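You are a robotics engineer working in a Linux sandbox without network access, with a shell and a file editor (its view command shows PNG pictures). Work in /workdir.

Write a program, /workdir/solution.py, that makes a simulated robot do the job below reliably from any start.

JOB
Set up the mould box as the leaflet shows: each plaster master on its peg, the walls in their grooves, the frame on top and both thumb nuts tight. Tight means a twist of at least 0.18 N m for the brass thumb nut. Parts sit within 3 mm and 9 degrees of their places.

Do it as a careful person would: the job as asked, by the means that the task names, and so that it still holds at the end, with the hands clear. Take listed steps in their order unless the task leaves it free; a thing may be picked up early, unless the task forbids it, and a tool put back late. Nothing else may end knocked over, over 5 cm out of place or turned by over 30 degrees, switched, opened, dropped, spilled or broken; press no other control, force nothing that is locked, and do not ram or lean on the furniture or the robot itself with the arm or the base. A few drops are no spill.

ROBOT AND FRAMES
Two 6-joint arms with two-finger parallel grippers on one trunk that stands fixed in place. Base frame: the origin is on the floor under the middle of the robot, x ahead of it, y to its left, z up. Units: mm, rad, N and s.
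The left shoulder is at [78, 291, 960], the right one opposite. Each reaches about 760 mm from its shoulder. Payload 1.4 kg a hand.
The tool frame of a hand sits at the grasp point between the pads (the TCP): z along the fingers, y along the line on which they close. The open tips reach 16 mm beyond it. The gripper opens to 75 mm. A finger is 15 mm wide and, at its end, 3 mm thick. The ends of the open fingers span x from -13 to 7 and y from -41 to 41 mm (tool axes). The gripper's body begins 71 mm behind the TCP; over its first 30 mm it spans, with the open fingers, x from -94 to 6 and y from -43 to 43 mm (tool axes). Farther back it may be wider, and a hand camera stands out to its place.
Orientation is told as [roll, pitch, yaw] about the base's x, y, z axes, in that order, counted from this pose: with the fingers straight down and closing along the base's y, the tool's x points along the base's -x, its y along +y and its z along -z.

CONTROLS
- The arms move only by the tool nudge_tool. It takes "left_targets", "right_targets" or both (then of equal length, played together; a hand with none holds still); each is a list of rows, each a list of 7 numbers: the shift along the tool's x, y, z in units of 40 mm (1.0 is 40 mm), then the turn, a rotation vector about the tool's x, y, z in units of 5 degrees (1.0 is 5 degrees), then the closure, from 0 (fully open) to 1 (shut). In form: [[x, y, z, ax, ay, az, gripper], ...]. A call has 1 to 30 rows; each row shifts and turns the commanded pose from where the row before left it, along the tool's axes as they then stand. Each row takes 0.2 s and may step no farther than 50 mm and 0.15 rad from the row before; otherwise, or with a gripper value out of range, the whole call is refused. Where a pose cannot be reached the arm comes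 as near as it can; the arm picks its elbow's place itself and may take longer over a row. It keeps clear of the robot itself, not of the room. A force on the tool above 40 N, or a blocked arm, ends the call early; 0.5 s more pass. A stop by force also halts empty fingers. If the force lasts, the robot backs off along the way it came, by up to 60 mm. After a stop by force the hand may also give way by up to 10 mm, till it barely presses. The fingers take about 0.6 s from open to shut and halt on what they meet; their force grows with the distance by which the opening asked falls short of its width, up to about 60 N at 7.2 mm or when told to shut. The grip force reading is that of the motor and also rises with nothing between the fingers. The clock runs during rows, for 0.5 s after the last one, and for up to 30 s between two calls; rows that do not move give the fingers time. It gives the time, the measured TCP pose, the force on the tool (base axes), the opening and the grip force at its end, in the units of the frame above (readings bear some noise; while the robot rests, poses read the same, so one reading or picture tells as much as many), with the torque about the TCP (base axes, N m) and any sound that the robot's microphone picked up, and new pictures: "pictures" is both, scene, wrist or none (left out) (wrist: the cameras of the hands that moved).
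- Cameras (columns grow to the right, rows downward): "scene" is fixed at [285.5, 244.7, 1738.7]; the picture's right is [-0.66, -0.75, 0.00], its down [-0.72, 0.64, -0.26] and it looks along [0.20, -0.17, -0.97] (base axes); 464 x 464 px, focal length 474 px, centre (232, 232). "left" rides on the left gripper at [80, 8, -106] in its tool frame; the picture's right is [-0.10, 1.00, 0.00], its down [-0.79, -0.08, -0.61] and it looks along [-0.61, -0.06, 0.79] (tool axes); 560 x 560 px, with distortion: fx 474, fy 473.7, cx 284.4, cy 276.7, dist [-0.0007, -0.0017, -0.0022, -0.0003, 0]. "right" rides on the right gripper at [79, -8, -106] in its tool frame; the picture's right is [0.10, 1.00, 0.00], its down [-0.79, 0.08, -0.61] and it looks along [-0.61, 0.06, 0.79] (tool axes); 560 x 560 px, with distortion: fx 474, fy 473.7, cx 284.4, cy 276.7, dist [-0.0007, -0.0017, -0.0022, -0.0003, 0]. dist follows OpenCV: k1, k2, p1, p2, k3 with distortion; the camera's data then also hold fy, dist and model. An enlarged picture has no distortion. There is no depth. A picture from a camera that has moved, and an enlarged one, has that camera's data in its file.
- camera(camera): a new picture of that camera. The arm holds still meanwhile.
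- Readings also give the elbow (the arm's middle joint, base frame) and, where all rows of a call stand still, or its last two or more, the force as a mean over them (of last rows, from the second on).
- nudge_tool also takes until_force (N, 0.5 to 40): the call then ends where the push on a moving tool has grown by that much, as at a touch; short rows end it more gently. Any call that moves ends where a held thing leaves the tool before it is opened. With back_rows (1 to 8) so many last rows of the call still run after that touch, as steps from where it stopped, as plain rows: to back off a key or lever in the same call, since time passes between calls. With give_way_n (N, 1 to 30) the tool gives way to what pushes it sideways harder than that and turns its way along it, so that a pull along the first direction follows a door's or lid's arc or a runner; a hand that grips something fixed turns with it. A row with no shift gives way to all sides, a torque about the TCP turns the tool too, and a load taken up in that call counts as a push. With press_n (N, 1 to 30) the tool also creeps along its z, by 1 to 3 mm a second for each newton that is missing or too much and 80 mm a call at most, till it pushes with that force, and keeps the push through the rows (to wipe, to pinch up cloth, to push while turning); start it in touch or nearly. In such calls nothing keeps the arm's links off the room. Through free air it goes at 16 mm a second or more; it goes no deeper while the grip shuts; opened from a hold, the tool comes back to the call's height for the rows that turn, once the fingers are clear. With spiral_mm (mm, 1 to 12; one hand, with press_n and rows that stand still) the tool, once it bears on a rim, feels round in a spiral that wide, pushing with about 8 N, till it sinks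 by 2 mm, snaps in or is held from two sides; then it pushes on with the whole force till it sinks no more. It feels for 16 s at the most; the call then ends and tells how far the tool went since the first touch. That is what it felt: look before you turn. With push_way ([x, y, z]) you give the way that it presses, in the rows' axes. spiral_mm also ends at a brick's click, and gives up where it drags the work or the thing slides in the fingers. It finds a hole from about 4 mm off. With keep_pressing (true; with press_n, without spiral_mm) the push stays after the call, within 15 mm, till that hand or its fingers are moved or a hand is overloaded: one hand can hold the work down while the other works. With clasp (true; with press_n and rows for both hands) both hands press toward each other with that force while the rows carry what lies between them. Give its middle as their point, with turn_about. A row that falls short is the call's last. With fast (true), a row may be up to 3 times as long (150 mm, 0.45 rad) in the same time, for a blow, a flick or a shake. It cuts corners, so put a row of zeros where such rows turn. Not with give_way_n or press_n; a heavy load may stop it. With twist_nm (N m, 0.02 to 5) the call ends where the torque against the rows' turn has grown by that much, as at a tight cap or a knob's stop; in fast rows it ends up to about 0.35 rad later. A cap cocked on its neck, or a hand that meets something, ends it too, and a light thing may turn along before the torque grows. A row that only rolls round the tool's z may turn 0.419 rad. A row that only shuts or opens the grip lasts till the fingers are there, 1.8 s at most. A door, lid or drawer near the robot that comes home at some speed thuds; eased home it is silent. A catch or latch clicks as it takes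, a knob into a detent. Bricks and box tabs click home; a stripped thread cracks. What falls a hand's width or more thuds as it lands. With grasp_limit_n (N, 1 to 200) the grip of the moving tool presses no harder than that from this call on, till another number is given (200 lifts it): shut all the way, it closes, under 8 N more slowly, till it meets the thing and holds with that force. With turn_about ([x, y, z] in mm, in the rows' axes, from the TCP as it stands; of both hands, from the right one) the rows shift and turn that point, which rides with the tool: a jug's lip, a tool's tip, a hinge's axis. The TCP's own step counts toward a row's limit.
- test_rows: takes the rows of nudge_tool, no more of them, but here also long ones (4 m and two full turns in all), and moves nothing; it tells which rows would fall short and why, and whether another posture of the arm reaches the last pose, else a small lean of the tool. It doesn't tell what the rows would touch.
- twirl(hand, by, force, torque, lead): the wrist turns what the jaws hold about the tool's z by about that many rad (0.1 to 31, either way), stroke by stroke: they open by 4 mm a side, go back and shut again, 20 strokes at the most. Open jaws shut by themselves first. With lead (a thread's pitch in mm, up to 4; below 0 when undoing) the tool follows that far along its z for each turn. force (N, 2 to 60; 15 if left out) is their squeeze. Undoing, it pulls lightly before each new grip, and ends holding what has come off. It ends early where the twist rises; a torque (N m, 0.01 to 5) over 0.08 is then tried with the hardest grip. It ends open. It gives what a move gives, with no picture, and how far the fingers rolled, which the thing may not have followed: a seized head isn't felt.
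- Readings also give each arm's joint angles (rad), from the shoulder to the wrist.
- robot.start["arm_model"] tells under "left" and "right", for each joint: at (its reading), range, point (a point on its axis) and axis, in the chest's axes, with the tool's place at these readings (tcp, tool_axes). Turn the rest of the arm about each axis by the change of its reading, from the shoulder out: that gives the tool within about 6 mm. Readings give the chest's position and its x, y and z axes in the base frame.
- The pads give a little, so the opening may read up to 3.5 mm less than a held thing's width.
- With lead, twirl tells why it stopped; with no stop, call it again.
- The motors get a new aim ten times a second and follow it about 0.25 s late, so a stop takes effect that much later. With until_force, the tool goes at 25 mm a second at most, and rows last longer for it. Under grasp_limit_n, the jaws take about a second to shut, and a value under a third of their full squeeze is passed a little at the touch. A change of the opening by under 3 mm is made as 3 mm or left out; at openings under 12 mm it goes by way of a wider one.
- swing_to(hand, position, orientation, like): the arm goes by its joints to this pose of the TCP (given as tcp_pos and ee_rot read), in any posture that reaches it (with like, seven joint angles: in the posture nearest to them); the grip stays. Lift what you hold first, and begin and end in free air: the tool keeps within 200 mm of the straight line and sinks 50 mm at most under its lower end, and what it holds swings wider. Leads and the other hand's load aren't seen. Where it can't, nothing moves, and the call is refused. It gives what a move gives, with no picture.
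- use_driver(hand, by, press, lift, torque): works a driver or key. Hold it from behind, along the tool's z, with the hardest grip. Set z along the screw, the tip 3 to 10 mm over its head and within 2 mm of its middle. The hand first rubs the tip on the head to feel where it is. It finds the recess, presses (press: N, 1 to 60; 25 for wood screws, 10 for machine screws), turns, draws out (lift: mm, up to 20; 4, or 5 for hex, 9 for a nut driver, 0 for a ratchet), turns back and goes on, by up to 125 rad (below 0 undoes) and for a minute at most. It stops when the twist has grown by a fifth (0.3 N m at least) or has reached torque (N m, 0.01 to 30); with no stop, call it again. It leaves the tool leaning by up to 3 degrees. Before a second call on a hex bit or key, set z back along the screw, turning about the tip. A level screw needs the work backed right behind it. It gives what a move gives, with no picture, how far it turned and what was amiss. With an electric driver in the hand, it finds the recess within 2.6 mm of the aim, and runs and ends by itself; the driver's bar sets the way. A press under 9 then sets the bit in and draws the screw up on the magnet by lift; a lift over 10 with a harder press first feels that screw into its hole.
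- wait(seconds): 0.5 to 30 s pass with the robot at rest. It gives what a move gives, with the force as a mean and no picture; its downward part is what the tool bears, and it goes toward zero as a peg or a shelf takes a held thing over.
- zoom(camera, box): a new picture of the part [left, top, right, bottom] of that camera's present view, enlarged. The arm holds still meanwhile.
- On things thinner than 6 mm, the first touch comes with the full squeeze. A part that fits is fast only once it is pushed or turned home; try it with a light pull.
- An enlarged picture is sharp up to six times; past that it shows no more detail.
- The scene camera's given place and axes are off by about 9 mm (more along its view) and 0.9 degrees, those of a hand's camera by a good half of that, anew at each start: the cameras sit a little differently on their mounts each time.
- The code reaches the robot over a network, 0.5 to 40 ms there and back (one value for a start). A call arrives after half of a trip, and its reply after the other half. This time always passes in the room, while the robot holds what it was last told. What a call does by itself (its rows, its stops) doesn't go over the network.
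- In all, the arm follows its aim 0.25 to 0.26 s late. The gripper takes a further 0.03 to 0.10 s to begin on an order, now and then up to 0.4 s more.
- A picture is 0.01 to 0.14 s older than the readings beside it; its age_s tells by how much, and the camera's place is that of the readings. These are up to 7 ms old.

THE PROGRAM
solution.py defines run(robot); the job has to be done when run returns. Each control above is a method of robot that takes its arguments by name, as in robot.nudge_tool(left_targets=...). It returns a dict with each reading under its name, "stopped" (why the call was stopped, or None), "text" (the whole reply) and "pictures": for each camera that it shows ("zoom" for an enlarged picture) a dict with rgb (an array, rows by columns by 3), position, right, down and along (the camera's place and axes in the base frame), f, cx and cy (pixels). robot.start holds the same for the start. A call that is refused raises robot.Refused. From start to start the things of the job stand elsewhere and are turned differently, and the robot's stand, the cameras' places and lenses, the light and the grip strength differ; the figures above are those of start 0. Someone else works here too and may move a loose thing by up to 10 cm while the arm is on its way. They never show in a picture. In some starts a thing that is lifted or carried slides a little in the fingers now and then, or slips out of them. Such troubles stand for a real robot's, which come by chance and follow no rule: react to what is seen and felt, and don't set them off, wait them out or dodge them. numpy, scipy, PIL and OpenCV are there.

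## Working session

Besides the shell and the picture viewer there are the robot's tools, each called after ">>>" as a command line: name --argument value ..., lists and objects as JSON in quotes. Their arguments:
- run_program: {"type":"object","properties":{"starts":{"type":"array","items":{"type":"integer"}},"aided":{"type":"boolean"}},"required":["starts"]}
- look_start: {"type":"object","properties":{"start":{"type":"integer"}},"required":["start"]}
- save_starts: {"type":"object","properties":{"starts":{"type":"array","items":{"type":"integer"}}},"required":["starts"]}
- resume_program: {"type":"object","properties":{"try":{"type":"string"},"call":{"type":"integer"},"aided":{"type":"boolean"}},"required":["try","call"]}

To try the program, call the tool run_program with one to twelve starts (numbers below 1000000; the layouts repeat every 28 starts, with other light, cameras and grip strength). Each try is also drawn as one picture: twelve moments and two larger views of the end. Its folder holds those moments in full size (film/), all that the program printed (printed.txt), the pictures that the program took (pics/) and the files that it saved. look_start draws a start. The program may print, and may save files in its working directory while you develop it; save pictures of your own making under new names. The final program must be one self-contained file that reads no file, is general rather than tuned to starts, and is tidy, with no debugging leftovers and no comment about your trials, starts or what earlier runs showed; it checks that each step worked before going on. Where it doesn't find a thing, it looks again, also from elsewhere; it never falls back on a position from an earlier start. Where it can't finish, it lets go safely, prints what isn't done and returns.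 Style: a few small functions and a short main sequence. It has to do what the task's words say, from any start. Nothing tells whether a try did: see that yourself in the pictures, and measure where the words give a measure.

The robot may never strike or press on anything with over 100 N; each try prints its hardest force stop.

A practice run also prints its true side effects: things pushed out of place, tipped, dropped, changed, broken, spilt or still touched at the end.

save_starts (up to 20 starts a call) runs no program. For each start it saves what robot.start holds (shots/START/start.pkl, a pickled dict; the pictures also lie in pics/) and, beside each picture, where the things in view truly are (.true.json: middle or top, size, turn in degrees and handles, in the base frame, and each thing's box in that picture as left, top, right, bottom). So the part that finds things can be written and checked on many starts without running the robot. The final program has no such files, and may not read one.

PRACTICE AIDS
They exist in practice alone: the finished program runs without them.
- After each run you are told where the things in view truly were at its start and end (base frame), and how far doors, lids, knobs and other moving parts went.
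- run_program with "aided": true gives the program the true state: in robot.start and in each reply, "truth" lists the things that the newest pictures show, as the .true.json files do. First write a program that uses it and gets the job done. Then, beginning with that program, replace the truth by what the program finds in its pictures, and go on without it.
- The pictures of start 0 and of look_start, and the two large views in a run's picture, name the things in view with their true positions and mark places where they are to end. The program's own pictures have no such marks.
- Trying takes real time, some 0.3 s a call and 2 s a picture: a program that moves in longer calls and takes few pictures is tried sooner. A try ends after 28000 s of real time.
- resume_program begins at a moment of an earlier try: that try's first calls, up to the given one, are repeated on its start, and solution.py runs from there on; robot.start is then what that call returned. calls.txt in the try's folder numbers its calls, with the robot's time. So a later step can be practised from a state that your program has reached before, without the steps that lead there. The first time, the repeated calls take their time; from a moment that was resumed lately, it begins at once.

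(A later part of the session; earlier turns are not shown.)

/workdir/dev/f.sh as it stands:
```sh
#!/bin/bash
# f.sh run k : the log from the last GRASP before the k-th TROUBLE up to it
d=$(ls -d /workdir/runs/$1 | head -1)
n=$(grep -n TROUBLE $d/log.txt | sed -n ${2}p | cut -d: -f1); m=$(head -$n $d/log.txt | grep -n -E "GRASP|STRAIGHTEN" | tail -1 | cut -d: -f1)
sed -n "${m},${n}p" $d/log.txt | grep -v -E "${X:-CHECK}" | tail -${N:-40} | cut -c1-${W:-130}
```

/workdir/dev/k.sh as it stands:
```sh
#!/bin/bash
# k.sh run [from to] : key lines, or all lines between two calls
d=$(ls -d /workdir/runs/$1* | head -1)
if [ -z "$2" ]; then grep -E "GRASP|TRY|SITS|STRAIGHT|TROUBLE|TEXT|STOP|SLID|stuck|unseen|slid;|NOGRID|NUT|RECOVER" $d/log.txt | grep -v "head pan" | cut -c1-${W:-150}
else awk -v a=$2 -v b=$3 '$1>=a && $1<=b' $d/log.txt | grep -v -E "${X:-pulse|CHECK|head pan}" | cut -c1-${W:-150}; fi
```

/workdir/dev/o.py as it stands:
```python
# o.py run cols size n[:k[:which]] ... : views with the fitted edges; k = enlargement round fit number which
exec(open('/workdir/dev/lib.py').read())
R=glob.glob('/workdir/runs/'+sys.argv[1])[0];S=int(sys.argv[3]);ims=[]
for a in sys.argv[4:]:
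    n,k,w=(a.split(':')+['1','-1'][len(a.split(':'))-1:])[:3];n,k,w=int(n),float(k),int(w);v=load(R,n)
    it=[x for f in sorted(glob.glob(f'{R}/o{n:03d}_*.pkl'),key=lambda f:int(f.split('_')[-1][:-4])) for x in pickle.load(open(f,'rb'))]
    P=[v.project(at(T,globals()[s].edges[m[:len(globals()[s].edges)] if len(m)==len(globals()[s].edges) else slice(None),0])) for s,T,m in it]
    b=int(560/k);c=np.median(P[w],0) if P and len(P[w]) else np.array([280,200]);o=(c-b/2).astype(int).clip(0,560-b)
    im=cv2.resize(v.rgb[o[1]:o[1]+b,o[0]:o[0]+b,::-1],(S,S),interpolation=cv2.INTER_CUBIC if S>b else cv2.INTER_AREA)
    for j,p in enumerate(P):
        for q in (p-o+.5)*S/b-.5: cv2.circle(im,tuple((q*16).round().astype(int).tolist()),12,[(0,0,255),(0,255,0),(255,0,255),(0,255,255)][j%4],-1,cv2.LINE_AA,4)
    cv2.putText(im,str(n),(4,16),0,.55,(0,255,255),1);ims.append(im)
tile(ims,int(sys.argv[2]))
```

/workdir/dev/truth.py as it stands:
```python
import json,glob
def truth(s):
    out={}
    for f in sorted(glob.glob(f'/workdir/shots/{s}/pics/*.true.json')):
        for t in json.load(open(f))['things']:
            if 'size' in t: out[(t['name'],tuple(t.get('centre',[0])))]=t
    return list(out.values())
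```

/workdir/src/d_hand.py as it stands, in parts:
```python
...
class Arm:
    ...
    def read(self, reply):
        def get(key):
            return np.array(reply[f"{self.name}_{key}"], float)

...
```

View /workdir/v/a.png

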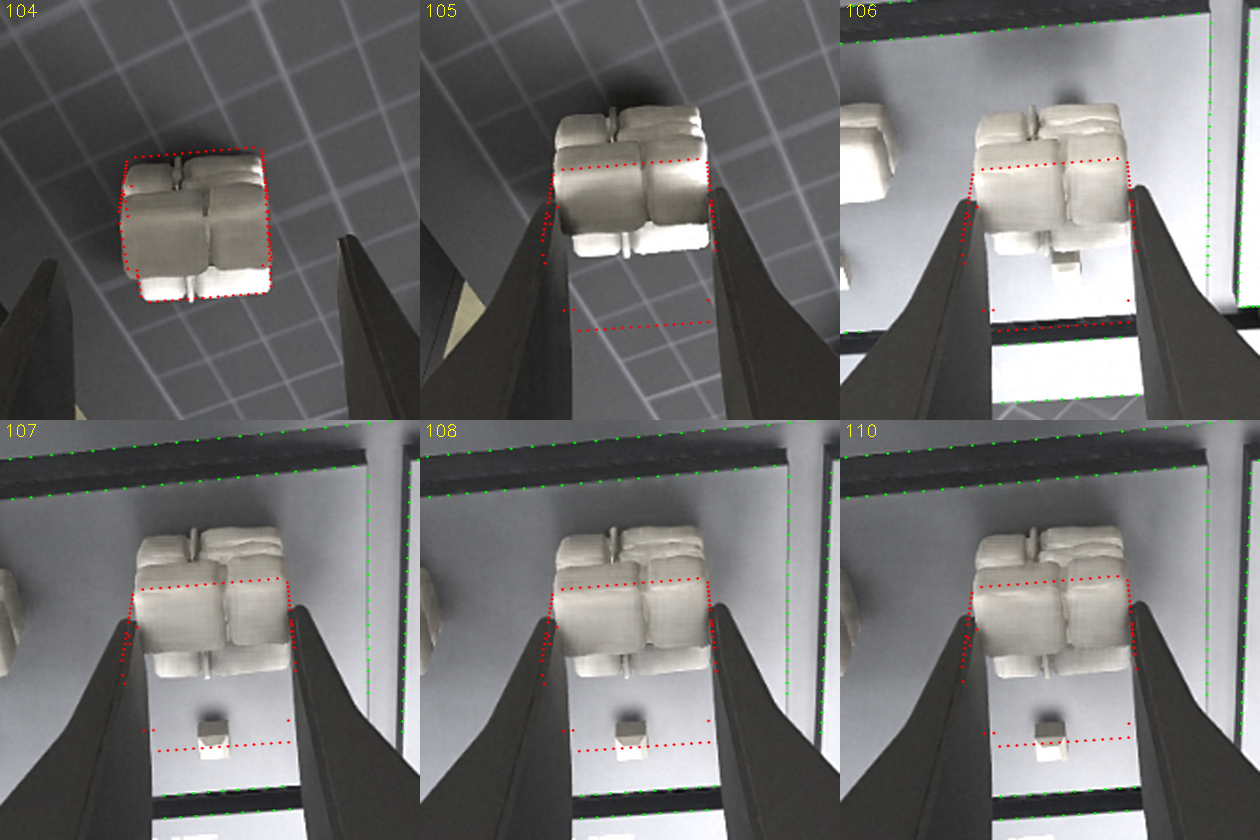

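```bash
cd /workdir && W=150 X="pulse|CHECK|head pan|VIEW|carry| go " dev/k.sh 035_start40 117 293 | head -70; echo; W=170 dev/k.sh 035_start47
```

```text
117 TROUBLE the right hand lost its load or met something
120  grip 12.0 -> 12.0 0.1
151 left mount (-0.1,0.3,-0.4) 0.8
181 right mount (-0.2,0.2,-0.1) 0.78
181  there? plate (-0.1,-0.1,0) 0.95
181  there? frame (-0.1,-0.1,0) 0.95
181  there? holder (0,0.1,0) 0.68
181  there? long wall (0,0,0) 0.82
181  there? long wall (0,0,0) 0.69
181  there? short wall (0,-0.1,0) 0.75
181  there? short wall (0,0.1,0) 0.77
181  found wall block 0.46 T[192.1,380.0,-14.5 y-1 t0]
181  found double step 0.83 T[0.6,-0.4,0.0 y-2 t0]
181  found column 0.93 T[1.4,-0.2,0.0 y4 t0]
181  found floor square 0.85 T[0.8,0.1,0.0 y1 t0]
181  found thumb nut 0.94 T[0.6,0.0,0.5 y-14 t0]
181  found thumb nut 0.58 T[0.8,-0.0,0.5 y-15 t0]
181 GRASP double step left cost 3.96 at (377.3,304.9) lean 0.0 to (328,212)
186  sight double step (-0.2,-0.2,0) (0,0,1.7) s 0.83 T[0.4,-0.6,0.0 y0 t0]
188  sight double step (0.1,0.1,0) (0,0,0.3) s 0.83 T[0.5,-0.5,0.0 y0 t0]
192  grip 0 -> 24.8 21.9
192   grasp miss (-0.6,-0.7,-0.3) (-0.2,0,0.2)
194  load double step (-0.1,-0.4,-0.8) (0.1,0,0) s 0.8 T[0.7,0.6,-1.3 y-0 t1]
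197  load double step (0,0,0) (0,0,0) ncc 0.87 0.87 T[0.4,1.0,-0.5 y-0 t1]
199  load double step (0,0,0) (0,0,0) ncc 0.84 0.84 T[0.8,1.0,-1.4 y0 t1]
200   put at height -0.47 tilt 0.24
202  grip 41.3 -> 40.8 0.1
203 TROUBLE a part is out of reach
205  grip 52.8 -> 52.8 0.2
236 left mount (0,0.2,0.3) 0.8
266 right mount (-0.2,0.1,0) 0.78
266  there? plate (0,0,0) 0.96
266  there? frame (0,0,0) 0.94
266  there? holder (0,0,0) 0.67
266  there? long wall (0.1,0,0) 0.82
266  there? long wall (0,0,0) 0.7
266  there? short wall (0,0,0) 0.74
266  there? short wall (0,0.1,0) 0.75
266  found wall block 0.32 T[8.8,14.2,-14.5 y1 t0]
266  found double step 0.84 T[1.2,0.3,0.0 y0 t0]
266  found column 0.91 T[1.4,-0.2,0.0 y-11 t0]
266  found floor square 0.84 T[0.8,0.1,0.0 y1 t0]
266  found thumb nut 0.57 T[0.7,-0.1,0.5 y-14 t0]
266  found thumb nut 0.93 T[0.6,0.1,0.5 y-15 t0]
266 GRASP wall block right cost 10.05 at (463.5,-104.5) lean 0.62 to (440,-220)
269  sight wall block (-0.7,7.7,0) (0,0,-4.7) s 0.75 T[8.1,21.9,-14.5 y-4 t0]
271  sight wall block (3.1,7,0) (0,0,2.5) s 0.58 T[11.2,28.9,-14.5 y-1 t0]
279  grip 0 -> 11.8 23.0
279   grasp miss (-1.5,-0.2,-0.4) (-0.1,-0.4,0)
281  slid? (0.2,-0.1,0.2) (0,-0.2,0.3) s 0.42 0.42
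281  load wall block (0.2,-0.1,0.2) (0,-0.2,0.3) s 0.42 T[12.6,28.4,-14.8 y0 t1]
284  load wall block (0,0,0) (0,0,0) ncc 0.93 0.93 T[17.1,26.6,-15.2 y1 t1]
286  load wall block (0,0,0) (0,0,0) ncc 0.92 0.92 T[16.2,26.1,-15.2 y-0 t1]
287   put at height -1.69 tilt 0.31
289  grip 28.3 -> 28.8 0.0
290 GRASP wall block right cost 3.48 at (440.2,-222.1) lean 0.0 to (373,102.4)
293  sight wall block (-2.6,-6.7,0) (0,0,-0.2) s 0.29 T[12.8,19.8,0.5 y-0 t0]
293 TROUBLE the wall block is not where it was

62 GRASP thumb nut right cost 0.94 at (327.8,-41.3) lean 0.0 to (344,-124)
82 GRASP wall block left cost 1.3 at (336.6,58.2) lean 0.0 to (392,164)
105 GRASP plate left cost 3.0 at (519.8,93.5) lean 0.0 to (340,0)
121 TROUBLE the fingers missed the plate
185 GRASP plate left cost 2.66 at (520.4,92.1) lean 0.0 to (340,0)
204   slid; miss (-4.7,1.5,-1.2) (0.2,0.8,-0.6) F (2.7,-1.4,-0.3,0.2,0.2,0)
209 GRASP wall block left cost 2.26 at (391.8,163.2) lean 0.0 to (316.7,0.2)
224  load SLID wall block (0,0,-2) (0,0,0) ncc 0.67 0.59 T[-0.0,-0.4,-0.0 y0 t2]
233   TRY 0 wall block (0,0.4,1.6) (-0.2,-0.1,0.1) depth 4.35 F (-3.8,2.2,-0.6)
238   SITS wall block True (-0.1,0.2,-0.1) (-0.1,0,-0.7) T[-0.3,0.0,0.4 y-0 t0]
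238 GRASP double step left cost 3.19 at (494.2,459.2) lean 0.0 to (362.2,29.2)
260   TRY 0 double step (-0.2,-0.8,5.4) (-0.1,0.1,0) depth 0.56 F (5,-4.5,6.1)
269   TRY 1 double step (-0.4,1.8,3.3) (0.2,0.1,0.1) depth 2.69 F (-2.1,1.7,0.7)
278   TRY 2 double step (4.1,0.7,5.4) (0.1,0.1,0) depth 0.52 F (3.1,-2.8,1.3)
288   TRY 3 double step (-0.4,2.7,-0.3) (0.5,0.4,0.1) depth 6.06 F (-3.5,3.8,4)
294   stuck at 4.25 (0.2,-0.8,4.2)
304   stuck at 4.57 (0.2,-1.9,4.5)
318   SITS double step True (-0.1,-0.2,-0.1) (0.1,0,0.4) T[-0.4,-0.5,-0.1 y1 t0]
318 GRASP column right cost 1.23 at (271.4,-179.7) lean 0.0 to (378.2,-1.2)
343   TRY 0 column (0.5,0.3,1.1) (0.1,-0.3,-0.1) depth 4.8 F (-0.7,-1.6,3.3)
348   SITS column True (-0.6,-0.1,0.1) (0.1,0,0.1) T[-0.0,-0.9,0.1 y9 t0]
348 GRASP floor square right cost 3.11 at (449.7,-82.4) lean 0.0 to (333.5,-28.1)
353 TROUBLE the floor square is not where it was
419 GRASP floor square right cost 5.96 at (532.8,-60.7) lean 0.45 to (456,-92)
439 GRASP floor square right cost 3.1 at (454.4,-91.8) lean 0.0 to (333.5,-27.9)
452  VIEW 113 NOGRID (0,0,0)
454  VIEW 114 NOGRID (0,0,0)
458  VIEW 115 NOGRID (0,0,0)
458   TRY 0 floor square (-0.1,0.3,0.5) (0,-0.2,0.2) depth 5.48 F (-3.2,-2.4,0.3)
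463  VIEW 116 NOGRID (0,0,0)
463   SITS floor square True (-0.3,-0.3,0) (0,0,0.1) T[-0.1,0.3,0.0 y0 t0]
463 GRASP long wall left cost 0.93 at (410.1,297.9) lean 0.0 to (325.7,34.3)
488   TRY 0 long wall (0.6,-0.6,0.6) (0,-0.3,0) depth 5.07 F (-0.3,-0.9,-0.8)
493   SITS long wall True (0,0,0) (-11.5,0.2,0) T[-0.6,-0.5,-0.5 y1 t13]
493   SITS long wall True (0,0,0) (-11.5,0.2,0) T[-0.6,-0.5,-0.5 y1 t13]
493 STRAIGHTEN long wall 0.2
505   SITS long wall True (0.1,-0.1,0.3) (-0.4,0,0) T[-0.1,-1.1,0.3 y0 t0]
505 GRASP long wall left cost 0.74 at (452,301.7) lean 0.0 to (369.6,-31.2)
528   TRY 0 long wall (-0.8,0,0) (0.1,0.1,0.1) depth 5.87 F (-3.8,3.3,3.2)
533   SITS long wall True (-0.4,0.1,0.5) (-5.2,-0.1,0) T[-0.6,-1.0,0.4 y0 t5]
533   SITS long wall True (-0.4,0.1,0.5) (-5.2,-0.1,0) T[-0.6,-1.0,0.4 y0 t5]
533 STRAIGHTEN long wall 0.16
547   SITS long wall True (-0.2,-0.1,0.3) (-0.3,-0.2,-0.1) T[0.2,-0.4,0.3 y0 t0]
547   SITS long wall True (0.1,0.1,0.1) (-0.1,0.1,0) T[-0.1,-1.0,0.1 y1 t0]
547 GRASP short wall left cost 4.84 at (368.2,294.4) lean 0.0 to (298.9,-32.4)
572   TRY 0 short wall (-0.8,-0.1,40.1) (0.1,0.1,-0.1) depth 3.83 F (-5.6,6.7,-1.4)
577   SITS short wall True (0.1,0,0.1) (-0.2,0.3,0) T[-0.0,-0.7,0.1 y1 t0]
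577   SITS long wall True (-0.1,0,0) (-0.2,0.1,0) T[-0.0,-0.6,0.0 y0 t0]
577   SITS long wall True (0.1,0,-0.2) (-0.1,0,-0.1) T[-0.2,-0.1,-0.2 y0 t0]
577 GRASP short wall left cost 4.88 at (326.3,290.9) lean 0.0 to (396.2,34.3)
598   TRY 0 short wall (0.1,0.4,38.5) (0,-0.1,-0.1) depth 5.42 F (-1.3,0.2,-1.6)
603   SITS short wall True (-0.3,0,0.3) (0.5,-0.7,0) T[-0.1,-0.2,0.3 y0 t0]
603   SITS long wall True (-0.1,0,0.1) (0,0.1,0) T[-0.2,-0.3,0.1 y0 t0]
603   SITS long wall True (0.2,0,0) (-0.1,0.1,-0.1) T[-0.1,-0.7,0.0 y0 t0]
603 GRASP frame right cost 1.61 at (578.2,-154.4) lean 0.0 to (346.4,0.2)
630   TRY 0 frame (1.1,-0.1,12.7) (-0.1,0.1,0) depth 7.07 F (-3.4,-3.8,-1.7)
635   SITS frame True (-1.3,0,0) (0.1,-0.1,0) T[-0.1,-0.5,0.0 y0 t0]
635 GRASP thumb nut right cost 0.35 at (340.4,-126.2) lean 0.0 to (279.8,-45)
657   TRY 0 thumb nut (0.2,0.1,2.2) (-0.1,0,-0.1) depth 5.76 F (2.2,1.8,-1.3)
662   SITS thumb nut True (-0.3,-0.2,0.1) (-0.3,0.1,0.1) T[-0.4,-0.8,0.6 y-15 t0]
662 GRASP thumb nut left cost 0.37 at (326.8,108) lean 0.0 to (413.2,46.2)
674 TEXT nudge_tool ['stopped in row 5 (left hand): the held thing left the tool; the commanded pose is now the measured one']
674 STOP
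675 TROUBLE the left hand lost its load or met something
739 GRASP thumb nut left cost 0.37 at (323.9,110.3) lean 0.0 to (413.3,46)
744 TROUBLE the thumb nut is not where it was
```

```bash
cd /workdir && W=150 X="pulse|CHECK|head pan|carry" dev/k.sh 035_start47 105 121;  W=150 X="pulse|CHECK|head pan|carry" dev/k.sh 035_start47 662 677; W=150 X="pulse|CHECK|head pan|carry" dev/k.sh 035_start47 739 745; W=150 X="pulse|CHECK|head pan|carry" dev/k.sh 035_start40 266 272 | grep VIEW; grep -A3 "181 GRASP" runs/035_start40/log.txt | head -3; grep VIEW runs/035_start40/log.txt | sed -n 31,50p | tr '\n' ' '
```

```text
105  go (3,-1.3,2.5) (0,-1,14,-7,0,0)
105 GRASP plate left cost 3.0 at (519.8,93.5) lean 0.0 to (340,0)
108  VIEW 30  (-1.6,-0.5,-1.3)
108  sight plate (0,0,0) (0,0,0.1) s 0.93 T[0.1,-0.8,0.0 y-0 t0]
109  go (1.6,-0.6,-1.3) (1,-9,12,-2,3,0)
111  VIEW 31  (0.1,0.8,0.4)
111  sight plate (0,0,0) (0,0,-0.1) s 0.82 T[0.1,-0.8,0.0 y-1 t0]
116  go (-3,0.2,-4.5) (-1,-11,2,-6,0,-1)
121  grip 0 -> 0.0 38.7
121   grasp miss (1.4,2.3,5.4) (-0.7,0.1,0.1)
121 TROUBLE the fingers missed the plate
662  VIEW 164  (0.3,0.1,0)
662  sight plate (0,-0.1,0) (0,0,0) s 0.97 T[-0.4,0.2,0.0 y0 t0]
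662 SEATED thumb nut
662  sight thumb nut (-0.1,-0.3,0.1) (-0.3,-0.1,0.1) s 0.91 T[-0.4,-0.8,0.6 y-15 t0]
662   SITS thumb nut True (-0.3,-0.2,0.1) (-0.3,0.1,0.1) T[-0.4,-0.8,0.6 y-15 t0]
662 GRASP thumb nut left cost 0.37 at (326.8,108) lean 0.0 to (413.2,46.2)
667  VIEW 165  (1,-0.9,1.6)
667  sight thumb nut (0.1,-0.2,0) (0,0,0.3) s 0.92 T[0.2,-0.4,0.5 y14 t0]
668  go (0.4,0.2,-0.6) (0,-3,3,-2,-1,-3)
669  VIEW 166  (0.4,0.9,0.2)
669  sight thumb nut (0,0,0) (0,0,0.4) s 0.87 T[0.1,-0.4,0.5 y15 t0]
670  go (0.8,-0.3,0.1) (0,-3,7,-5,-1,6)
671  grip 0 -> 25.6 24.8
671   grasp miss (-0.4,-0.8,0.9) (-0.1,-0.1,0.4)
672  go (0.3,-0.7,1.2) (-1,2,2,-3,0,0)
673  VIEW 167  (-0.5,-0.3,-0.2)
673  slid? (-0.2,-0.3,-0.5) (0.1,-0.1,0) s 0.65 0.65
673  load thumb nut (-0.2,-0.3,-0.5) (0.1,-0.1,0) s 0.65 T[-0.1,-0.5,-0.4 y-15 t0]
674 TEXT nudge_tool ['stopped in row 5 (left hand): the held thing left the tool; the commanded pose is now the measured one']
674 STOP
675 TROUBLE the left hand lost its load or met something
677  grip 12.0 -> 12.0 0.1
739  VIEW 185  (0.5,0.1,-0.3)
739 right mount (-0.2,0.1,-0.6) 0.83
739  there? plate (0,-0.1,0) 0.91
739  found thumb nut 0.21 T[4.2,-8.0,-6.5 y-2 t90]
739 GRASP thumb nut left cost 0.37 at (323.9,110.3) lean 0.0 to (413.3,46)
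744  VIEW 186  (1,4.1,-0.8)
744  sight thumb nut (-5.3,0.2,0) (0,0,0.8) s 0.26 T[-1.1,-7.9,-6.5 y-2 t90]
744 TROUBLE the thumb nut is not where it was
745  go (1.1,-1.2,1.9) (-1,0,7,-4,0,-1)
266  VIEW 71  (0.4,0,-0.4)
269  VIEW 72  (0.3,-3.5,-0.8)
271  VIEW 73  (-0.4,-0.3,0.1)
181 GRASP double step left cost 3.96 at (377.3,304.9) lean 0.0 to (328,212)
183 right carry (240,-380,960) h 960.0 room 25.0 miss (0.6,1.4,-1.4)
185 left carry (377,304,814) h 814.0 room 25.0 miss (0.5,-0.2,-0.8)
115  VIEW 30  (-0.5,-0.6,-0.2) 127  VIEW 31  (1.8,2.1,1.7) 130  VIEW 32  (0.3,-1.9,-1.2) 133  VIEW 33  (2,-0.1,0.1) 136  VIEW 34  (-2.5,-2.9,-0.4) 139  VIEW 35  (0.3,-0.1,0.2) 142  VIEW 36  (1.1,-0.1,0.1) 145  VIEW 37  (0.8,-1.7,0) 148  VIEW 38  (0.2,1.3,-2.3) 151  VIEW 39  (-0.6,0.4,0.8) 157  VIEW 40  (1.4,-1.6,-2.8) 160  VIEW 41  (0.3,0.9,1.8) 163  VIEW 42  (0.5,1.2,0) 166  VIEW 43  (-1,0.1,-0.5) 169  VIEW 44  (-0.6,0.2,-0.7) 172  VIEW 45  (0.2,-0.7,0.3) 175  VIEW 46  (0.7,1.7,0.9) 178  VIEW 47  (0.1,-1,-1.1) 181  VIEW 48  (0.1,0.6,0.1) 186  VIEW 49  (0,-1.1,1.2) 
```

```bash
cd /workdir && python3 dev/o.py 035_start40 2 450 72:2.5:0 73:2:0 && cp v/a.png v/b.png && python3 dev/o.py 035_start47 2 450 186:2.5:0 31:1:0 && python3 -c "
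import cv2,numpy as np
cv2.imwrite('v/a.png',np.vstack([cv2.imread('v/b.png'),cv2.imread('v/a.png')]))"
```

```text
(no output)
```

View /workdir/v/a.png

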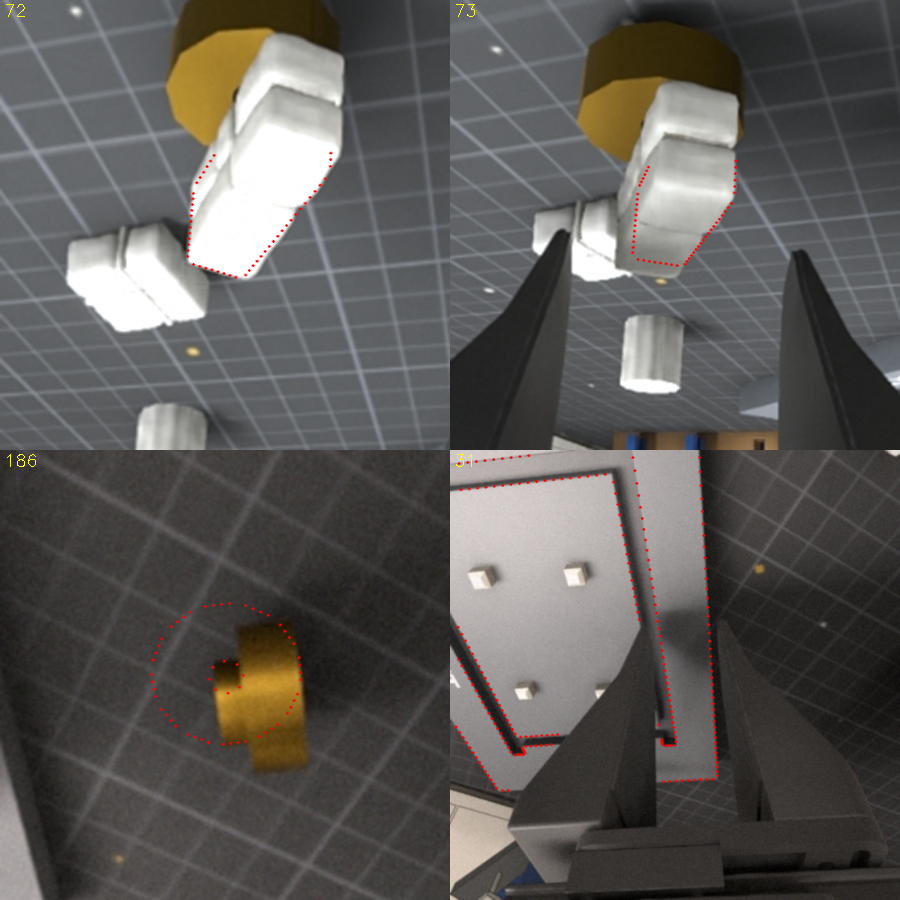

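```bash
cd /workdir && for s in 52 53 55; do echo == $s; W=150 dev/k.sh 035_start$s | grep -v -E "TRY|SITS"; done; for s in 54 56; do echo == $s; N=8 dev/f.sh 035_start$s 1; done
```

```text
== 52
20  VIEW 6 NOGRID (0,0,0)
62 GRASP thumb nut left cost 1.43 at (250.8,92.9) lean 0.25 to (232,52)
85 GRASP plate left cost 11.16 at (406.2,159) lean 0.0 to (340,120)
93   slid; miss (-0.7,-0.2,-0.6) (0.1,0.7,-0.3) F (-4.9,2.1,0.7,0,0,0.1)
98 GRASP wall block left cost 3.21 at (198.6,378.5) lean 0.25 to (232,388)
116 GRASP wall block left cost 2.26 at (234.1,387.4) lean 0.0 to (326.9,147.7)
142 GRASP double step left cost 4.07 at (204.2,284.6) lean 0.25 to (232,292)
161 GRASP double step left cost 3.11 at (233.6,291.2) lean 0.0 to (374,121.3)
185 GRASP column right cost 3.85 at (552.9,-66.6) lean 0.45 to (328,-76)
210 GRASP column left cost 1.26 at (326.3,-77.7) lean 0.0 to (347.9,102.7)
242 GRASP floor square right cost 9.86 at (214.3,160.9) lean 0.45 to (248,-76)
250 TROUBLE the floor square is not where it was
275  VIEW 70 NOGRID (0,0,0)
317 GRASP floor square right cost 10.52 at (157,88.8) lean 0.72 to (232,-60)
319 TEXT nudge_tool ["right hand out of reach, approached as far as the arm can: row 6 (row 6: the arm would meet the robot's body; short by 16.0 mm a
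319 STOP
321 TROUBLE the right hand fell short
342  VIEW 88 NOGRID (0,0,0)
384 GRASP floor square right cost 10.29 at (157.1,88.7) lean 0.72 to (232,-60)
386 TEXT nudge_tool ["right hand out of reach, approached as far as the arm can: row 6 (row 6: the arm would meet the robot's body; short by 18.0 mm a
386 STOP
388 TROUBLE the right hand fell short
409  VIEW 106 NOGRID (0,0,0)
451 GRASP floor square right cost 10.32 at (157.1,88.7) lean 0.72 to (232,-60)
453 TEXT nudge_tool ["right hand out of reach, approached as far as the arm can: row 6 (row 6: the arm would meet the robot's body; short by 20.0 mm a
453 STOP
455 TROUBLE the right hand fell short
== 53
62 GRASP plate left cost 18.55 at (502.3,189) lean 0.0 to (400,120)
75   slid; miss (-1.5,-2.5,-2.4) (-0.3,0.7,-0.5) F (-0.8,1.7,0.1,0,0,0.1)
80 GRASP wall block left cost 2.26 at (450.4,325.7) lean 0.0 to (376,109.8)
149 GRASP short wall left cost 0.16 at (436.6,477.7) lean 0.0 to (427.3,482.1)
157   slid; miss (-7.7,1.4,-0.9) (0.3,1.8,-0.3) F (0.9,-0.4,0.1,0,-0.1,0)
162 GRASP short wall left cost 0.15 at (382.3,504.3) lean 0.0 to (407.8,494.3)
170   slid; miss (-7.4,1.1,-0.6) (0.3,1.7,-0.1) F (1.4,0.1,0.4,0,0,0)
175 TROUBLE a part is out of reach
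235 GRASP double step left cost 6.89 at (354.3,207.2) lean 0.62 to (392,308)
240 TROUBLE the double step has moved
300 GRASP double step left cost 6.86 at (354.2,207.3) lean 0.62 to (344,292)
305 TROUBLE the double step has moved
365 GRASP double step left cost 6.95 at (354.4,207.3) lean 0.62 to (392,324)
374 TEXT nudge_tool ['left hand out of reach, approached as far as the arm can: row 3 (row 3: joint 6 at its end (1 is at the shoulder); short by 8.0 
374 STOP
376 TEXT nudge_tool ['left hand out of reach, approached as far as the arm can: row 1 (row 1: joint 6 at its end (1 is at the shoulder); short by 12.0
376 STOP
378 TEXT nudge_tool ['left hand out of reach, approached as far as the arm can: row 1 (row 1: joint 6 at its end (1 is at the shoulder); short by 13.0
378 STOP
381 TEXT nudge_tool ['left hand out of reach, approached as far as the arm can: row 1 (row 1: joint 6 at its end (1 is at the shoulder); short by 5.0 
381 STOP
383 TEXT nudge_tool ['left hand out of reach, approached as far as the arm can: row 1 (row 1: joint 6 at its end (1 is at the shoulder); short by 7.0 
383 STOP
385 TEXT nudge_tool ['left hand out of reach, approached as far as the arm can: row 1 (row 1: joint 6 at its end (1 is at the shoulder); short by 7.0 
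385 STOP
387 TROUBLE the fingers missed the double step
== 55
62 GRASP wall block left cost 39.59 at (467.2,71.6) lean 0.25 to (328,-44)
89 GRASP wall block right cost 38.06 at (326.8,-41.1) lean 0.0 to (328,-44)
112 GRASP wall block right cost 38.29 at (327.5,-44.4) lean 0.0 to (328,-44)
131 TROUBLE the wall block is out of reach
137 GRASP wall block right cost 38.29 at (326.8,-45.8) lean 0.0 to (328,-44)
155 GRASP wall block right cost 38.28 at (327.6,-45.3) lean 0.0 to (328,-44)
173 GRASP wall block right cost 38.29 at (325.4,-47.2) lean 0.0 to (328,-44)
193 TROUBLE the wall block is out of reach
259 GRASP wall block right cost 38.52 at (328.9,-43.9) lean 0.0 to (328,-44)
278 GRASP wall block right cost 38.48 at (328.9,-43.7) lean 0.0 to (328,-44)
298 GRASP wall block right cost 38.49 at (327.7,-45.1) lean 0.0 to (328,-44)
317 TROUBLE the wall block is out of reach
381 GRASP wall block right cost 38.63 at (329.8,-42.9) lean 0.0 to (328,-44)
399 GRASP wall block right cost 38.62 at (326.8,-47) lean 0.0 to (328,-44)
418 GRASP wall block right cost 38.61 at (326.6,-43.5) lean 0.0 to (328,-44)
439 TROUBLE the wall block is out of reach
== 54
410 GRASP thumb nut left cost 0.97 at (321.8,-100.2) lean 0.0 to (272.8,181.2)
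412 right carry (240,-380,960) h 862.57 room 25.0 miss (1.4,0.1,-2.2)
414 left carry (321,-101,816) h 816.0 room 14.64 miss (1.9,1.4,-5.5)
415  VIEW 107  (0.4,2.1,-4.5)
415  sight thumb nut (-8.6,7.2,0) (0,0,-0.2) s 0.1 T[52.5,-29.3,0.5 y10 t0]
415 TROUBLE the thumb nut is not where it was
== 56
62 GRASP double step left cost 4.22 at (339,231.8) lean 0.0 to (328,244)
64 right carry (240,-380,960) h 960.0 room 25.0 miss (1.8,0.3,-1.2)
66 left carry (338,233,814) h 814.0 room 25.0 miss (-2.8,2.6,-1.2)
67  VIEW 20  (3.1,2.9,0.4)
67  sight double step (-3.8,4,0) (0,0,-136.9) s 0.83 T[0.4,-0.4,0.0 y2 t0]
67 TROUBLE the double step has moved
```

```bash
cd /workdir && cat dev/t2.py dev/lib.py dev/sim.py
```

```text
# the real planner with mock skills
exec(open('/workdir/dev/sim.py').read())
def d(T): return '(%d,%d,%d)'%(*T[:2,3],np.degrees(yaw_of(T)))
def lean(g): return round(float(np.arccos(-g.T[2,2])),2)
def nm(t): return ''.join(w[0] for w in t.name.split())
def checkpoint(*a): pass
def pick(b,p): pass
def put_down(b,p):
    out.append('%s>%s%s%s'%(nm(p.thing),p.arm.name[0],' l%g'%lean(p.grip) if lean(p.grip)>.7 else '',' c%.0f'%p.cost if p.cost>8 else ''));p.thing.put(p.goal)
def slide(b,p,body):
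    out.append('DRAG %s %s%s'%(nm(body),p.arm.name[0],d(p.goal) if body is b.plate else '%.0f'%norm(gap(body.T,p.goal)[:3])));body.put(p.goal)
def seat_part(b,p,seat):
    if p.cost>7: out.append('%s:%s%.0f%s'%(nm(p.thing),p.arm.name[0].upper(),p.cost,' LEAN%g'%lean(p.grip) if lean(p.grip) else ''))
    p.thing.put(b.plate.T@seat,b.plate);p.thing.seat=seat
def tighten(b):
    out.append('N '+' '.join('%.1f'%max(np.ptp(widest_stroke(b,a,n)) for a in b.arms) for n in b.all_of(NUT)))
def trial(s,b):
    global out
    t0=time.time();out=[]
    try: assemble(b)
    except Trouble as e: out.append('TROUBLE '+str(e))
    print(s,'%.0fs'%(time.time()-t0),'; '.join(out),flush=True)
if __name__=='__main__':
  for s in sys.argv[1:]:
    trial(s,bench_of(int(s)) if s.isdigit() else restore(None,glob.glob('/workdir/runs/'+s)[0]))
import sys,glob,pickle,cv2,numpy as np,os,time
exec(''.join(open(f).read() for f in sorted(glob.glob('/workdir/src/[a-z]_*.py'))))
np.set_printoptions(precision=2, suppress=True, linewidth=200)
def note(*a): pass
def load(R,n):
    d=pickle.load(open(f'{R}/v{n:03d}.pkl','rb'));K=d['K'];T=d['T']
    v=View(dict(rgb=cv2.imread(f'{R}/v{n:03d}.png')[:,:,::-1].copy(),f=K[0,0],fy=K[1,1],cx=K[0,2]+.5,cy=K[1,2]+.5,dist=d['dist'],position=T[:3,3],right=T[:3,0],down=T[:3,1],along=T[:3,2]))
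    v.d=d;v.n=n;v.width=d['width'];return v
def tri(obs):
    A=np.zeros((3,3));b=np.zeros(3);L=[]
    for v,p in obs:
        d=v.T[:3,:3]@v.rays([p])[0];d/=norm(d);M=np.eye(3)-np.outer(d,d);A+=M;b+=M@v.T[:3,3];L.append((M,v.T[:3,3]))
    X=np.linalg.solve(A,b);return X,np.array([norm(M@(X-c)) for M,c in L])
def rect(v,T,x0,x1,y0,y1,s):
    X,Y=np.meshgrid(np.arange(x0,x1,1/s),np.arange(y1,y0,-1/s))
    P=at(T,np.stack([X,Y,0*X],-1));u=v.project(P)
    return cv2.remap(v.rgb,u.astype('f4'),None,cv2.INTER_CUBIC)[:,:,::-1].copy()
sys.path.insert(0,'/workdir/dev')
from pl import *

def overlay(v,items,solids=(),box=None,k=1):
    im=v.rgb[:,:,::-1].copy();o=np.zeros(2)
    if box is not None:
        o=np.array(box[:2]).astype(int).clip(0,560-box[2]);im=im[o[1]:o[1]+box[2],o[0]:o[0]+box[2]]
    im=cv2.resize(im,None,fx=k,fy=k,interpolation=cv2.INTER_CUBIC)
    for sh,T in items:
        for q in (v.project(at(T,sh.edges[visible_edges(sh,T,v,solids),0]))-o+.5)*k-.5: cv2.circle(im,tuple((q*16).round().astype(int).tolist()),10,(0,0,255),-1,cv2.LINE_AA,4)
    return im
def dbg_funcs():
    src=open('/workdir/src/dbg.py').read();a=src.index('def restore');b=src.index('def show')
    exec(src[a:b],globals())
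dbg_funcs();_MOVES=[]
# a bench from the true state, without a robot
exec(open('/workdir/dev/lib.py').read());exec(open('/workdir/dev/truth.py').read())
OFF=np.array([-12.3,15.3])
def ideal(name):
    a=Arm.__new__(Arm);a.name=name;a.side=1 if name=='left' else -1;a.error=np.zeros(15);a.error[6:8]=OFF;a.width=75.;a.q=a.joints(downward((240,380*a.side,960),0))[0];return a
def bench_of(s,tr=None):
    b=Bench.__new__(Bench);b.arms=b.left,b.right=ideal('left'),ideal('right');tr=tr or truth(s)
    b.things=[Thing(n,sh,NOWHERE) for n,sh in KINDS];b.plate,b.holder,b.rest,b.frame=b.things[:4];b.pulled=b.station_cost=0.
    def P(t,z=TABLE): return flat(*(t['centre'][:2]+OFF),np.radians(t.get('yaw',0)),z)
    def F(k): return [t for t in tr if k in t['name']]
    b.plate.put(P(F('plate')[0]))
    fr=(F('clamping')+F('rest'))[0];b.rest.put(P(fr));b.frame.put(P(fr,TABLE+14))
    W=F('mould wall');pl=np.array([t['centre'][:2] for t in W])+OFF;L=np.array(['long' in t['name'] for t in W]);x,y=pl[L].mean(0)-pl[~L].mean(0)
    b.holder.put(flat(*pl.mean(0),np.arctan2(-x,y)))
    for w,y in zip(b.all_of(LONG_WALL,SHORT_WALL),SLOTS): w.put(b.holder.T@flat(0,y,0,SLOT_FLOOR),b.holder)
    for k,sh in zip(('wall block','double step','column','floor sq','nut'),SMALL_SHAPES):
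        for t,th in zip(F(k),b.all_of(sh)): th.put(P(t))
    near=min(t.T[0,3] for t in b.things if t.T[0,3]>0);b.mat=np.array([[300 if near>335 else 250 if near>285 else 200,-440],[750,610.]])
    far=max(t.T[0,3]+t.shape.size[1] for t in b.things);b.leaflet=flat(max(far+15,b.mat[0,0]+360),170);b.fixed=np.r_[TRUNK,at(b.leaflet,LEAFLET)]
    return b
```

```bash
cd /workdir && W=150 X="pulse|CHECK|head pan" dev/k.sh 035_start52 242 250; W=150 X="pulse|CHECK|head pan" dev/k.sh 035_start52 317 317;  W=150 X="CHECK|head pan|pulse" dev/k.sh 035_start53 80 240 | grep -v -E "VIEW|carry| go "; grep -E "found|there" runs/035_start55/log.txt | head -14; ls runs/035_start5[235]/ck*
```

```text
242  VIEW 63  (-0.4,0.4,-0.7)
242  sight plate (0,0,0) (0,0,0) s 0.94 T[-2.0,1.4,0.0 y0 t0]
242 SEATED column
242  sight column (-0.2,0.4,0) (0,0.1,0) s 0.92 T[-2.2,0.9,0.0 y11 t0]
242   SITS column True (-0.4,0.2,0) (0,0.1,0) T[-2.2,0.9,0.0 y11 t0]
242 GRASP floor square right cost 9.86 at (214.3,160.9) lean 0.45 to (248,-76)
244 left carry (240,380,960) h 813.96 room 19.87 miss (0.8,-1.2,-3.2)
247 right carry (220,160,815) h 827.02 room 16.33 miss (2.2,-2.1,-4.4)
248  VIEW 64  (1.5,3,-8.8)
248  sight floor square (0.1,-0.5,0) (0,0,-1) s 0.88 T[-1.3,1.2,0.0 y0 t0]
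249  go (1,0.8,0.1) (1,-5,11,-6,1,1)
250  VIEW 65  (0.8,-0.8,0.1)
250  sight floor square (-7.1,4.1,0) (0,0,0.4) s 0.21 T[48.6,77.2,0.0 y5 t0]
250 TROUBLE the floor square is not where it was
317  VIEW 83  (0.6,-1,-0.3)
317 right mount (-0.2,-0.1,-0.3) 0.8
317  there? plate (-0.2,0.2,0) 0.93
317  there? frame (0,0,0) 0.94
317  there? holder (0,0,0) 0.71
317  there? long wall (0,0.1,0) 0.82
317  there? long wall (0,0,0) 0.75
317  there? short wall (0,0.1,0) 0.68
317  there? short wall (0,0.1,0) 0.77
317  found floor square 0.8 T[-1.7,1.5,0.0 y1 t0]
317  found thumb nut 0.95 T[-1.5,0.8,0.5 y14 t0]
317  found thumb nut 0.96 T[-1.9,0.9,0.5 y-15 t0]
317 GRASP floor square right cost 10.52 at (157,88.8) lean 0.72 to (232,-60)
80  sight plate (0.2,3.3,0) (0,0,0.2) s 0.9 T[0.5,1.1,0.0 y180 t0]
80 GRASP wall block left cost 2.26 at (450.4,325.7) lean 0.0 to (376,109.8)
83  sight wall block (-0.5,-0.3,0) (0,0,-0.7) s 0.95 T[0.2,1.0,0.5 y-0 t0]
85  sight wall block (0.2,0.1,0) (0,0,-0.1) s 0.95 T[0.4,1.1,0.5 y-0 t0]
89  grip 0 -> 12.8 27.1
89   grasp miss (-1.6,0.5,-0.6) (0,0,0.1)
91  load wall block (0,0,0.1) (0,0,0) s 0.82 T[1.2,1.5,0.4 y-0 t0]
94  load wall block (0,0,0) (0,0,0) ncc 0.8 0.8 T[0.4,1.6,-0.1 y-0 t2]
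94  sight plate (0.1,0.1,0) (0,0,0) s 0.9 T[0.6,1.2,0.0 y180 t0]
96  load wall block (0,0,0) (0,0,0) ncc 0.83 0.83 T[0.5,1.6,0.2 y-0 t1]
96  sight plate (0,0,0) (0,0,0) s 0.9 T[0.7,1.3,0.0 y180 t0]
98   before (0.1,-0.2,7.9) (0.1,0.2,0.1)
99   landed (-0.9,0.4,5) (-0.1,0.2,0) 0.89
101  load wall block (0,0,0) (0,0,0) ncc 0.81 0.81 T[0.9,1.2,0.3 y-0 t0]
101  sight plate (0,0,0) (0,0,0) s 0.9 T[0.6,1.2,0.0 y180 t0]
101   TRY 0 wall block (-0.6,0.2,5.8) (-0.1,0.6,0.2) depth -0.0 F (-0.9,1.2,6.4)
103  load wall block (0,0,0) (0,0,0) ncc 0.82 0.82 T[0.6,1.2,0.1 y0 t0]
103  sight plate (0,0,0) (0,0,0) s 0.91 T[0.6,1.2,0.0 y180 t0]
106   before (0.1,0.4,8.8) (0,-0.3,-0.1)
107   landed (-0.5,-0.9,5.1) (-0.3,-0.2,-0.1) 0.81
109  load wall block (0,0,0) (0,0,0) ncc 0.81 0.81 T[1.1,1.3,0.4 y-0 t0]
109  sight plate (0,0,0) (0,0,0) s 0.89 T[0.7,1.2,0.0 y180 t0]
109   TRY 1 wall block (0,-0.8,5.9) (-0.3,0.5,0.1) depth -0.04 F (0.4,-0.3,7.5)
111  load wall block (0,0,0) (0,0,0) ncc 0.83 0.83 T[0.9,1.9,0.1 y-0 t1]
111  sight plate (-0.2,0.1,0) (0,0,-0.1) s 0.89 T[0.5,1.3,0.0 y-179 t0]
115   before (-0.1,4.1,9.3) (-0.1,0,0.1)
116   landed (-0.5,1.5,5) (-0.6,0,0.1) 0.89
117  load wall block (0,0,0) (0,0,0) ncc 0.82 0.82 T[0.7,1.9,0.3 y-0 t1]
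117  sight plate (0,0,0) (0,0,0) s 0.9 T[0.4,1.3,0.0 y-179 t0]
117   TRY 2 wall block (-0.5,1.3,5.8) (-0.7,0,0.1) depth 0.13 F (-0.9,0.8,2.1)
119  load wall block (0,0,0) (0,0,0) ncc 0.83 0.83 T[0.8,1.8,-0.5 y-0 t0]
119  sight plate (0,0,0) (0,0,0) s 0.9 T[0.4,1.3,0.0 y-179 t0]
123   before (0.2,-0.2,7.9) (-0.1,0,0)
124   landed (-0.3,-1.9,5.2) (-0.5,0,-0.1) 0.77
126  load wall block (0,0,0) (0,0,0) ncc 0.82 0.82 T[1.2,1.9,-0.6 y-0 t1]
126  sight plate (0,0,0) (0,0,0) s 0.89 T[0.5,1.3,0.0 y-179 t0]
126   TRY 3 wall block (-1.3,-1.7,5.9) (-0.4,0.7,0.4) depth -0.18 F (-0.9,0.8,6.7)
128  load wall block (0,0,0) (0,0,0) ncc 0.82 0.82 T[0.6,1.2,-0.6 y-0 t0]
128  sight plate (0,0,0) (0,0,0) s 0.9 T[0.4,1.3,0.0 y-179 t0]
133   before (-0.2,0.1,8.7) (0,0.2,0.2)
134   landed (-1.1,-1.7,5.3) (-0.6,0.1,0.1) 0.62
136  load wall block (0,0,0) (0,0,0) ncc 0.82 0.82 T[0.6,2.0,-0.6 y0 t1]
136  sight plate (0,0,0) (0,0,0) s 0.9 T[0.5,1.3,0.0 y-179 t0]
136   TRY 4 wall block (-2.4,-1.6,5.9) (-0.5,0.9,0.6) depth -0.29 F (-1.8,1.6,6.3)
138  load wall block (0,0,0) (0,0,0) ncc 0.83 0.83 T[0.5,1.6,0.2 y0 t0]
138  sight plate (0,0,0) (0,0,0) s 0.9 T[0.4,1.3,0.0 y-179 t0]
141   before (1.5,-0.1,9.4) (0.1,-0.1,-0.1)
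142   landed (1.5,0.8,4) (0.1,-0.2,0) 1.97
144  load wall block (0,0,0.5) (0,0,0) ncc 0.79 0.78 T[0.3,1.6,-0.1 y0 t0]
144  sight plate (-0.2,0.1,0) (0,0,-0.1) s 0.9 T[0.3,1.4,0.0 y-180 t0]
144   TRY 5 wall block (2.1,1.9,0.4) (0.3,0.3,0.6) depth 5.49 F (-2,0.6,4.2)
145   down (1.3,0.8,0.9) (0.2,0.2,-0.2) F (1.4,-1.4,2.9)
147  grip 19.3 -> 18.9 0.1
149  sight plate (0,-0.1,0) (0,0,0) s 0.9 T[0.2,1.4,0.0 y-180 t0]
149 SEATED wall block
149  sight wall block (-1.3,1.5,0.5) (-0.1,0.1,-0.6) s 0.8 T[0.7,0.3,1.0 y-0 t0]
149   SITS wall block True (0.8,1.8,0.5) (0.1,0.2,-0.6) T[0.7,0.3,1.0 y-0 t0]
149 GRASP short wall left cost 0.16 at (436.6,477.7) lean 0.0 to (427.3,482.1)
152  sight short wall (-0.1,-0.1,0) (0,0,0) s 0.88 T[0.8,1.2,0.0 y1 t0]
154  sight short wall (0.1,0.2,0) (0,0,0) s 0.88 T[0.9,1.4,0.0 y1 t0]
156  grip 0 -> 5.2 49.9
156   grasp miss (0.1,0.1,1.2) (-0.3,0,0)
157   slid; miss (-7.7,1.4,-0.9) (0.3,1.8,-0.3) F (0.9,-0.4,0.1,0,-0.1,0)
159  grip 17.7 -> 18.3 0.1
162  sight short wall (2.7,-3.3,0) (0,0,-0.1) s 0.9 T[0.6,1.0,0.0 y-0 t0]
162 GRASP short wall left cost 0.15 at (382.3,504.3) lean 0.0 to (407.8,494.3)
165  sight short wall (-0.1,-0.2,0) (0,0,0) s 0.89 T[0.5,0.8,0.0 y-0 t0]
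167  sight short wall (0,0.2,0) (0,0,0) s 0.88 T[0.5,1.0,0.0 y-0 t0]
169  grip 0 -> 5.2 50.1
169   grasp miss (-0.2,-1.2,0.2) (0,-0.1,0.3)
170   slid; miss (-7.4,1.1,-0.6) (0.3,1.7,-0.1) F (1.4,0.1,0.4,0,0,0)
172  grip 17.7 -> 18.3 0.0
175  sight short wall (1.7,-2.1,0) (0,0,-0.2) s 0.89 T[0.2,1.1,0.0 y-0 t0]
175 TROUBLE a part is out of reach
205 left mount (0.2,-0.1,-0.4) 0.66
235 right mount (-0.1,0,0.3) 0.7
235  there? plate (0.1,0.2,0) 0.89
235  there? frame (-0.1,-0.2,0) 0.84
235  there? holder (4.7,-6.3,0) 0.56
235  there? long wall (0.3,0.1,0) 0.7
235  there? long wall (-0.2,-0.3,0) 0.68
235  there? short wall (0,-0.1,0) 0.84
235  there? short wall (0.4,2.3,0) 0.22
235  found double step 0.74 T[0.6,1.9,0.0 y2 t0]
235  found column 0.87 T[1.4,1.1,0.0 y-7 t0]
235  found floor square 0.87 T[1.1,1.3,0.0 y-1 t0]
235  found thumb nut 0.82 T[0.1,1.5,0.5 y12 t0]
235  found thumb nut 0.8 T[0.2,1.4,0.5 y-2 t0]
235 GRASP double step left cost 6.89 at (354.3,207.2) lean 0.62 to (392,308)
240  sight double step (1.2,-1.1,0) (0,0,179.3) s 0.7 T[1.9,0.8,0.0 y-179 t0]
240 TROUBLE the double step has moved
62  there? plate (2585.5,69.3,0) 0.95
62  there? frame (2580.7,-166.6,14) 0.9
62  there? holder (2465.4,278.2,0) 0.69
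62  there? long wall (0.1,-0.1,0) 0.56
62  there? long wall (0.1,0.1,0) 0.69
62  there? short wall (-0.1,-0.1,0) 0.91
62  there? short wall (-0.1,0,0) 0.9
62  found wall block 0.88 T[0.5,-0.7,0.5 y1 t0]
62  found double step 0.88 T[0.4,-0.3,0.0 y-1 t0]
62  found column 0.9 T[1.2,-0.5,0.0 y1 t0]
62  found floor square 0.78 T[1.3,-0.5,0.0 y1 t0]
62  found thumb nut 0.93 T[0.6,0.2,0.5 y-4 t0]
62  found thumb nut 0.97 T[1.1,0.2,0.5 y-12 t0]
259  there? plate (0,0,0) 0.95
runs/035_start52/ck_127.pkl
runs/035_start52/ck_142.pkl
runs/035_start52/ck_171.pkl
runs/035_start52/ck_185.pkl
runs/035_start52/ck_225.pkl
runs/035_start52/ck_242.pkl
runs/035_start52/ck_250.pkl
runs/035_start52/ck_317.pkl
runs/035_start52/ck_321.pkl
runs/035_start52/ck_384.pkl
runs/035_start52/ck_388.pkl
runs/035_start52/ck_451.pkl
runs/035_start52/ck_455.pkl
runs/035_start52/ck_62.pkl
runs/035_start53/ck_149.pkl
runs/035_start53/ck_175.pkl
runs/035_start53/ck_235.pkl
runs/035_start53/ck_240.pkl
runs/035_start53/ck_300.pkl
runs/035_start53/ck_305.pkl
runs/035_start53/ck_365.pkl
runs/035_start53/ck_387.pkl
runs/035_start53/ck_62.pkl
runs/035_start53/ck_91.pkl
runs/035_start55/ck_131.pkl
runs/035_start55/ck_193.pkl
runs/035_start55/ck_259.pkl
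runs/035_start55/ck_317.pkl
runs/035_start55/ck_381.pkl
runs/035_start55/ck_439.pkl
runs/035_start55/ck_62.pkl
```

```bash
cd /workdir && cat dev/truth.py; ls shots | sort -n | tr '\n' ' '; python3 - <<'E'
exec(open('/workdir/dev/lib.py').read());exec(open('/workdir/dev/truth.py').read())
for s in (12,24,25,27,0):
    print(s,[(t['name'][:9],np.round(t['centre'][:2]).astype(int).tolist(),round(t.get('yaw',0))) for t in truth(s) if 'wall' not in t['name'] or 'block' in t['name']])
E
ls runs/035_start53 | grep -v -E "^(v|o)[0-9]|^ck"
```

```text
import json,glob
def truth(s):
    out={}
    for f in sorted(glob.glob(f'/workdir/shots/{s}/pics/*.true.json')):
        for t in json.load(open(f))['things']:
            if 'size' in t: out[(t['name'],tuple(t.get('centre',[0])))]=t
    return list(out.values())
0 1 2 3 4 5 6 7 8 9 10 11 12 13 14 15 16 17 18 19 20 21 22 23 24 25 26 27 28 29 12 [('grooved m', [464, 142], -9), ('wall bloc', [562, -48], 69), ('double st', [389, 290], -18), ('fluted co', [532, 8], -19), ('floor squ', [511, -79], 9), ('clamping ', [594, -189], -86), ('brass thu', [391, -107], -164), ('brass thu', [468, -139], -52), ('slotted p', [577, 290], -90)]
24 [('grooved m', [420, 143], 23), ('wall bloc', [213, 362], 170), ('double st', [218, 268], -128), ('fluted co', [567, -83], 79), ('floor squ', [228, 144], -8), ('clamping ', [458, -103], -86), ('brass thu', [265, 77], 103), ('brass thu', [313, -14], -35), ('ribbed pa', [458, -103], -86), ('slotted p', [435, 417], -83), ('leaflet', [673, 164], -89)]
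25 [('grooved m', [514, 173], -77), ('wall bloc', [462, 309], -14), ('double st', [381, 190], -134), ('fluted co', [648, 125], 38), ('floor squ', [696, 169], 135), ('clamping ', [559, -109], -93), ('brass thu', [454, -87], 32), ('brass thu', [449, -164], 113), ('ribbed pa', [559, -109], -93), ('slotted p', [505, 434], -116)]
27 [('grooved m', [597, 54], 88), ('wall bloc', [479, 57], 127), ('double st', [339, 269], -53), ('fluted co', [350, 41], -172), ('floor squ', [425, -9], -1), ('clamping ', [592, -182], -117), ('brass thu', [477, 4], -149), ('brass thu', [439, -99], 38), ('slotted p', [477, 263], -73), ('ribbed pa', [592, -182], -117)]
0 [('grooved m', [491, 125], 0), ('wall bloc', [362, 300], -133), ('double st', [347, 221], -102), ('fluted co', [447, -43], -168), ('floor squ', [385, -92], -52), ('clamping ', [510, -210], -66), ('brass thu', [364, 26], -3), ('brass thu', [513, -44], 148), ('slotted p', [520, 323], -75), ('ribbed pa', [510, -210], -66)]
calls.txt
film
film.png
log.txt
moves.pkl
pics
printed.txt
solution.py
```

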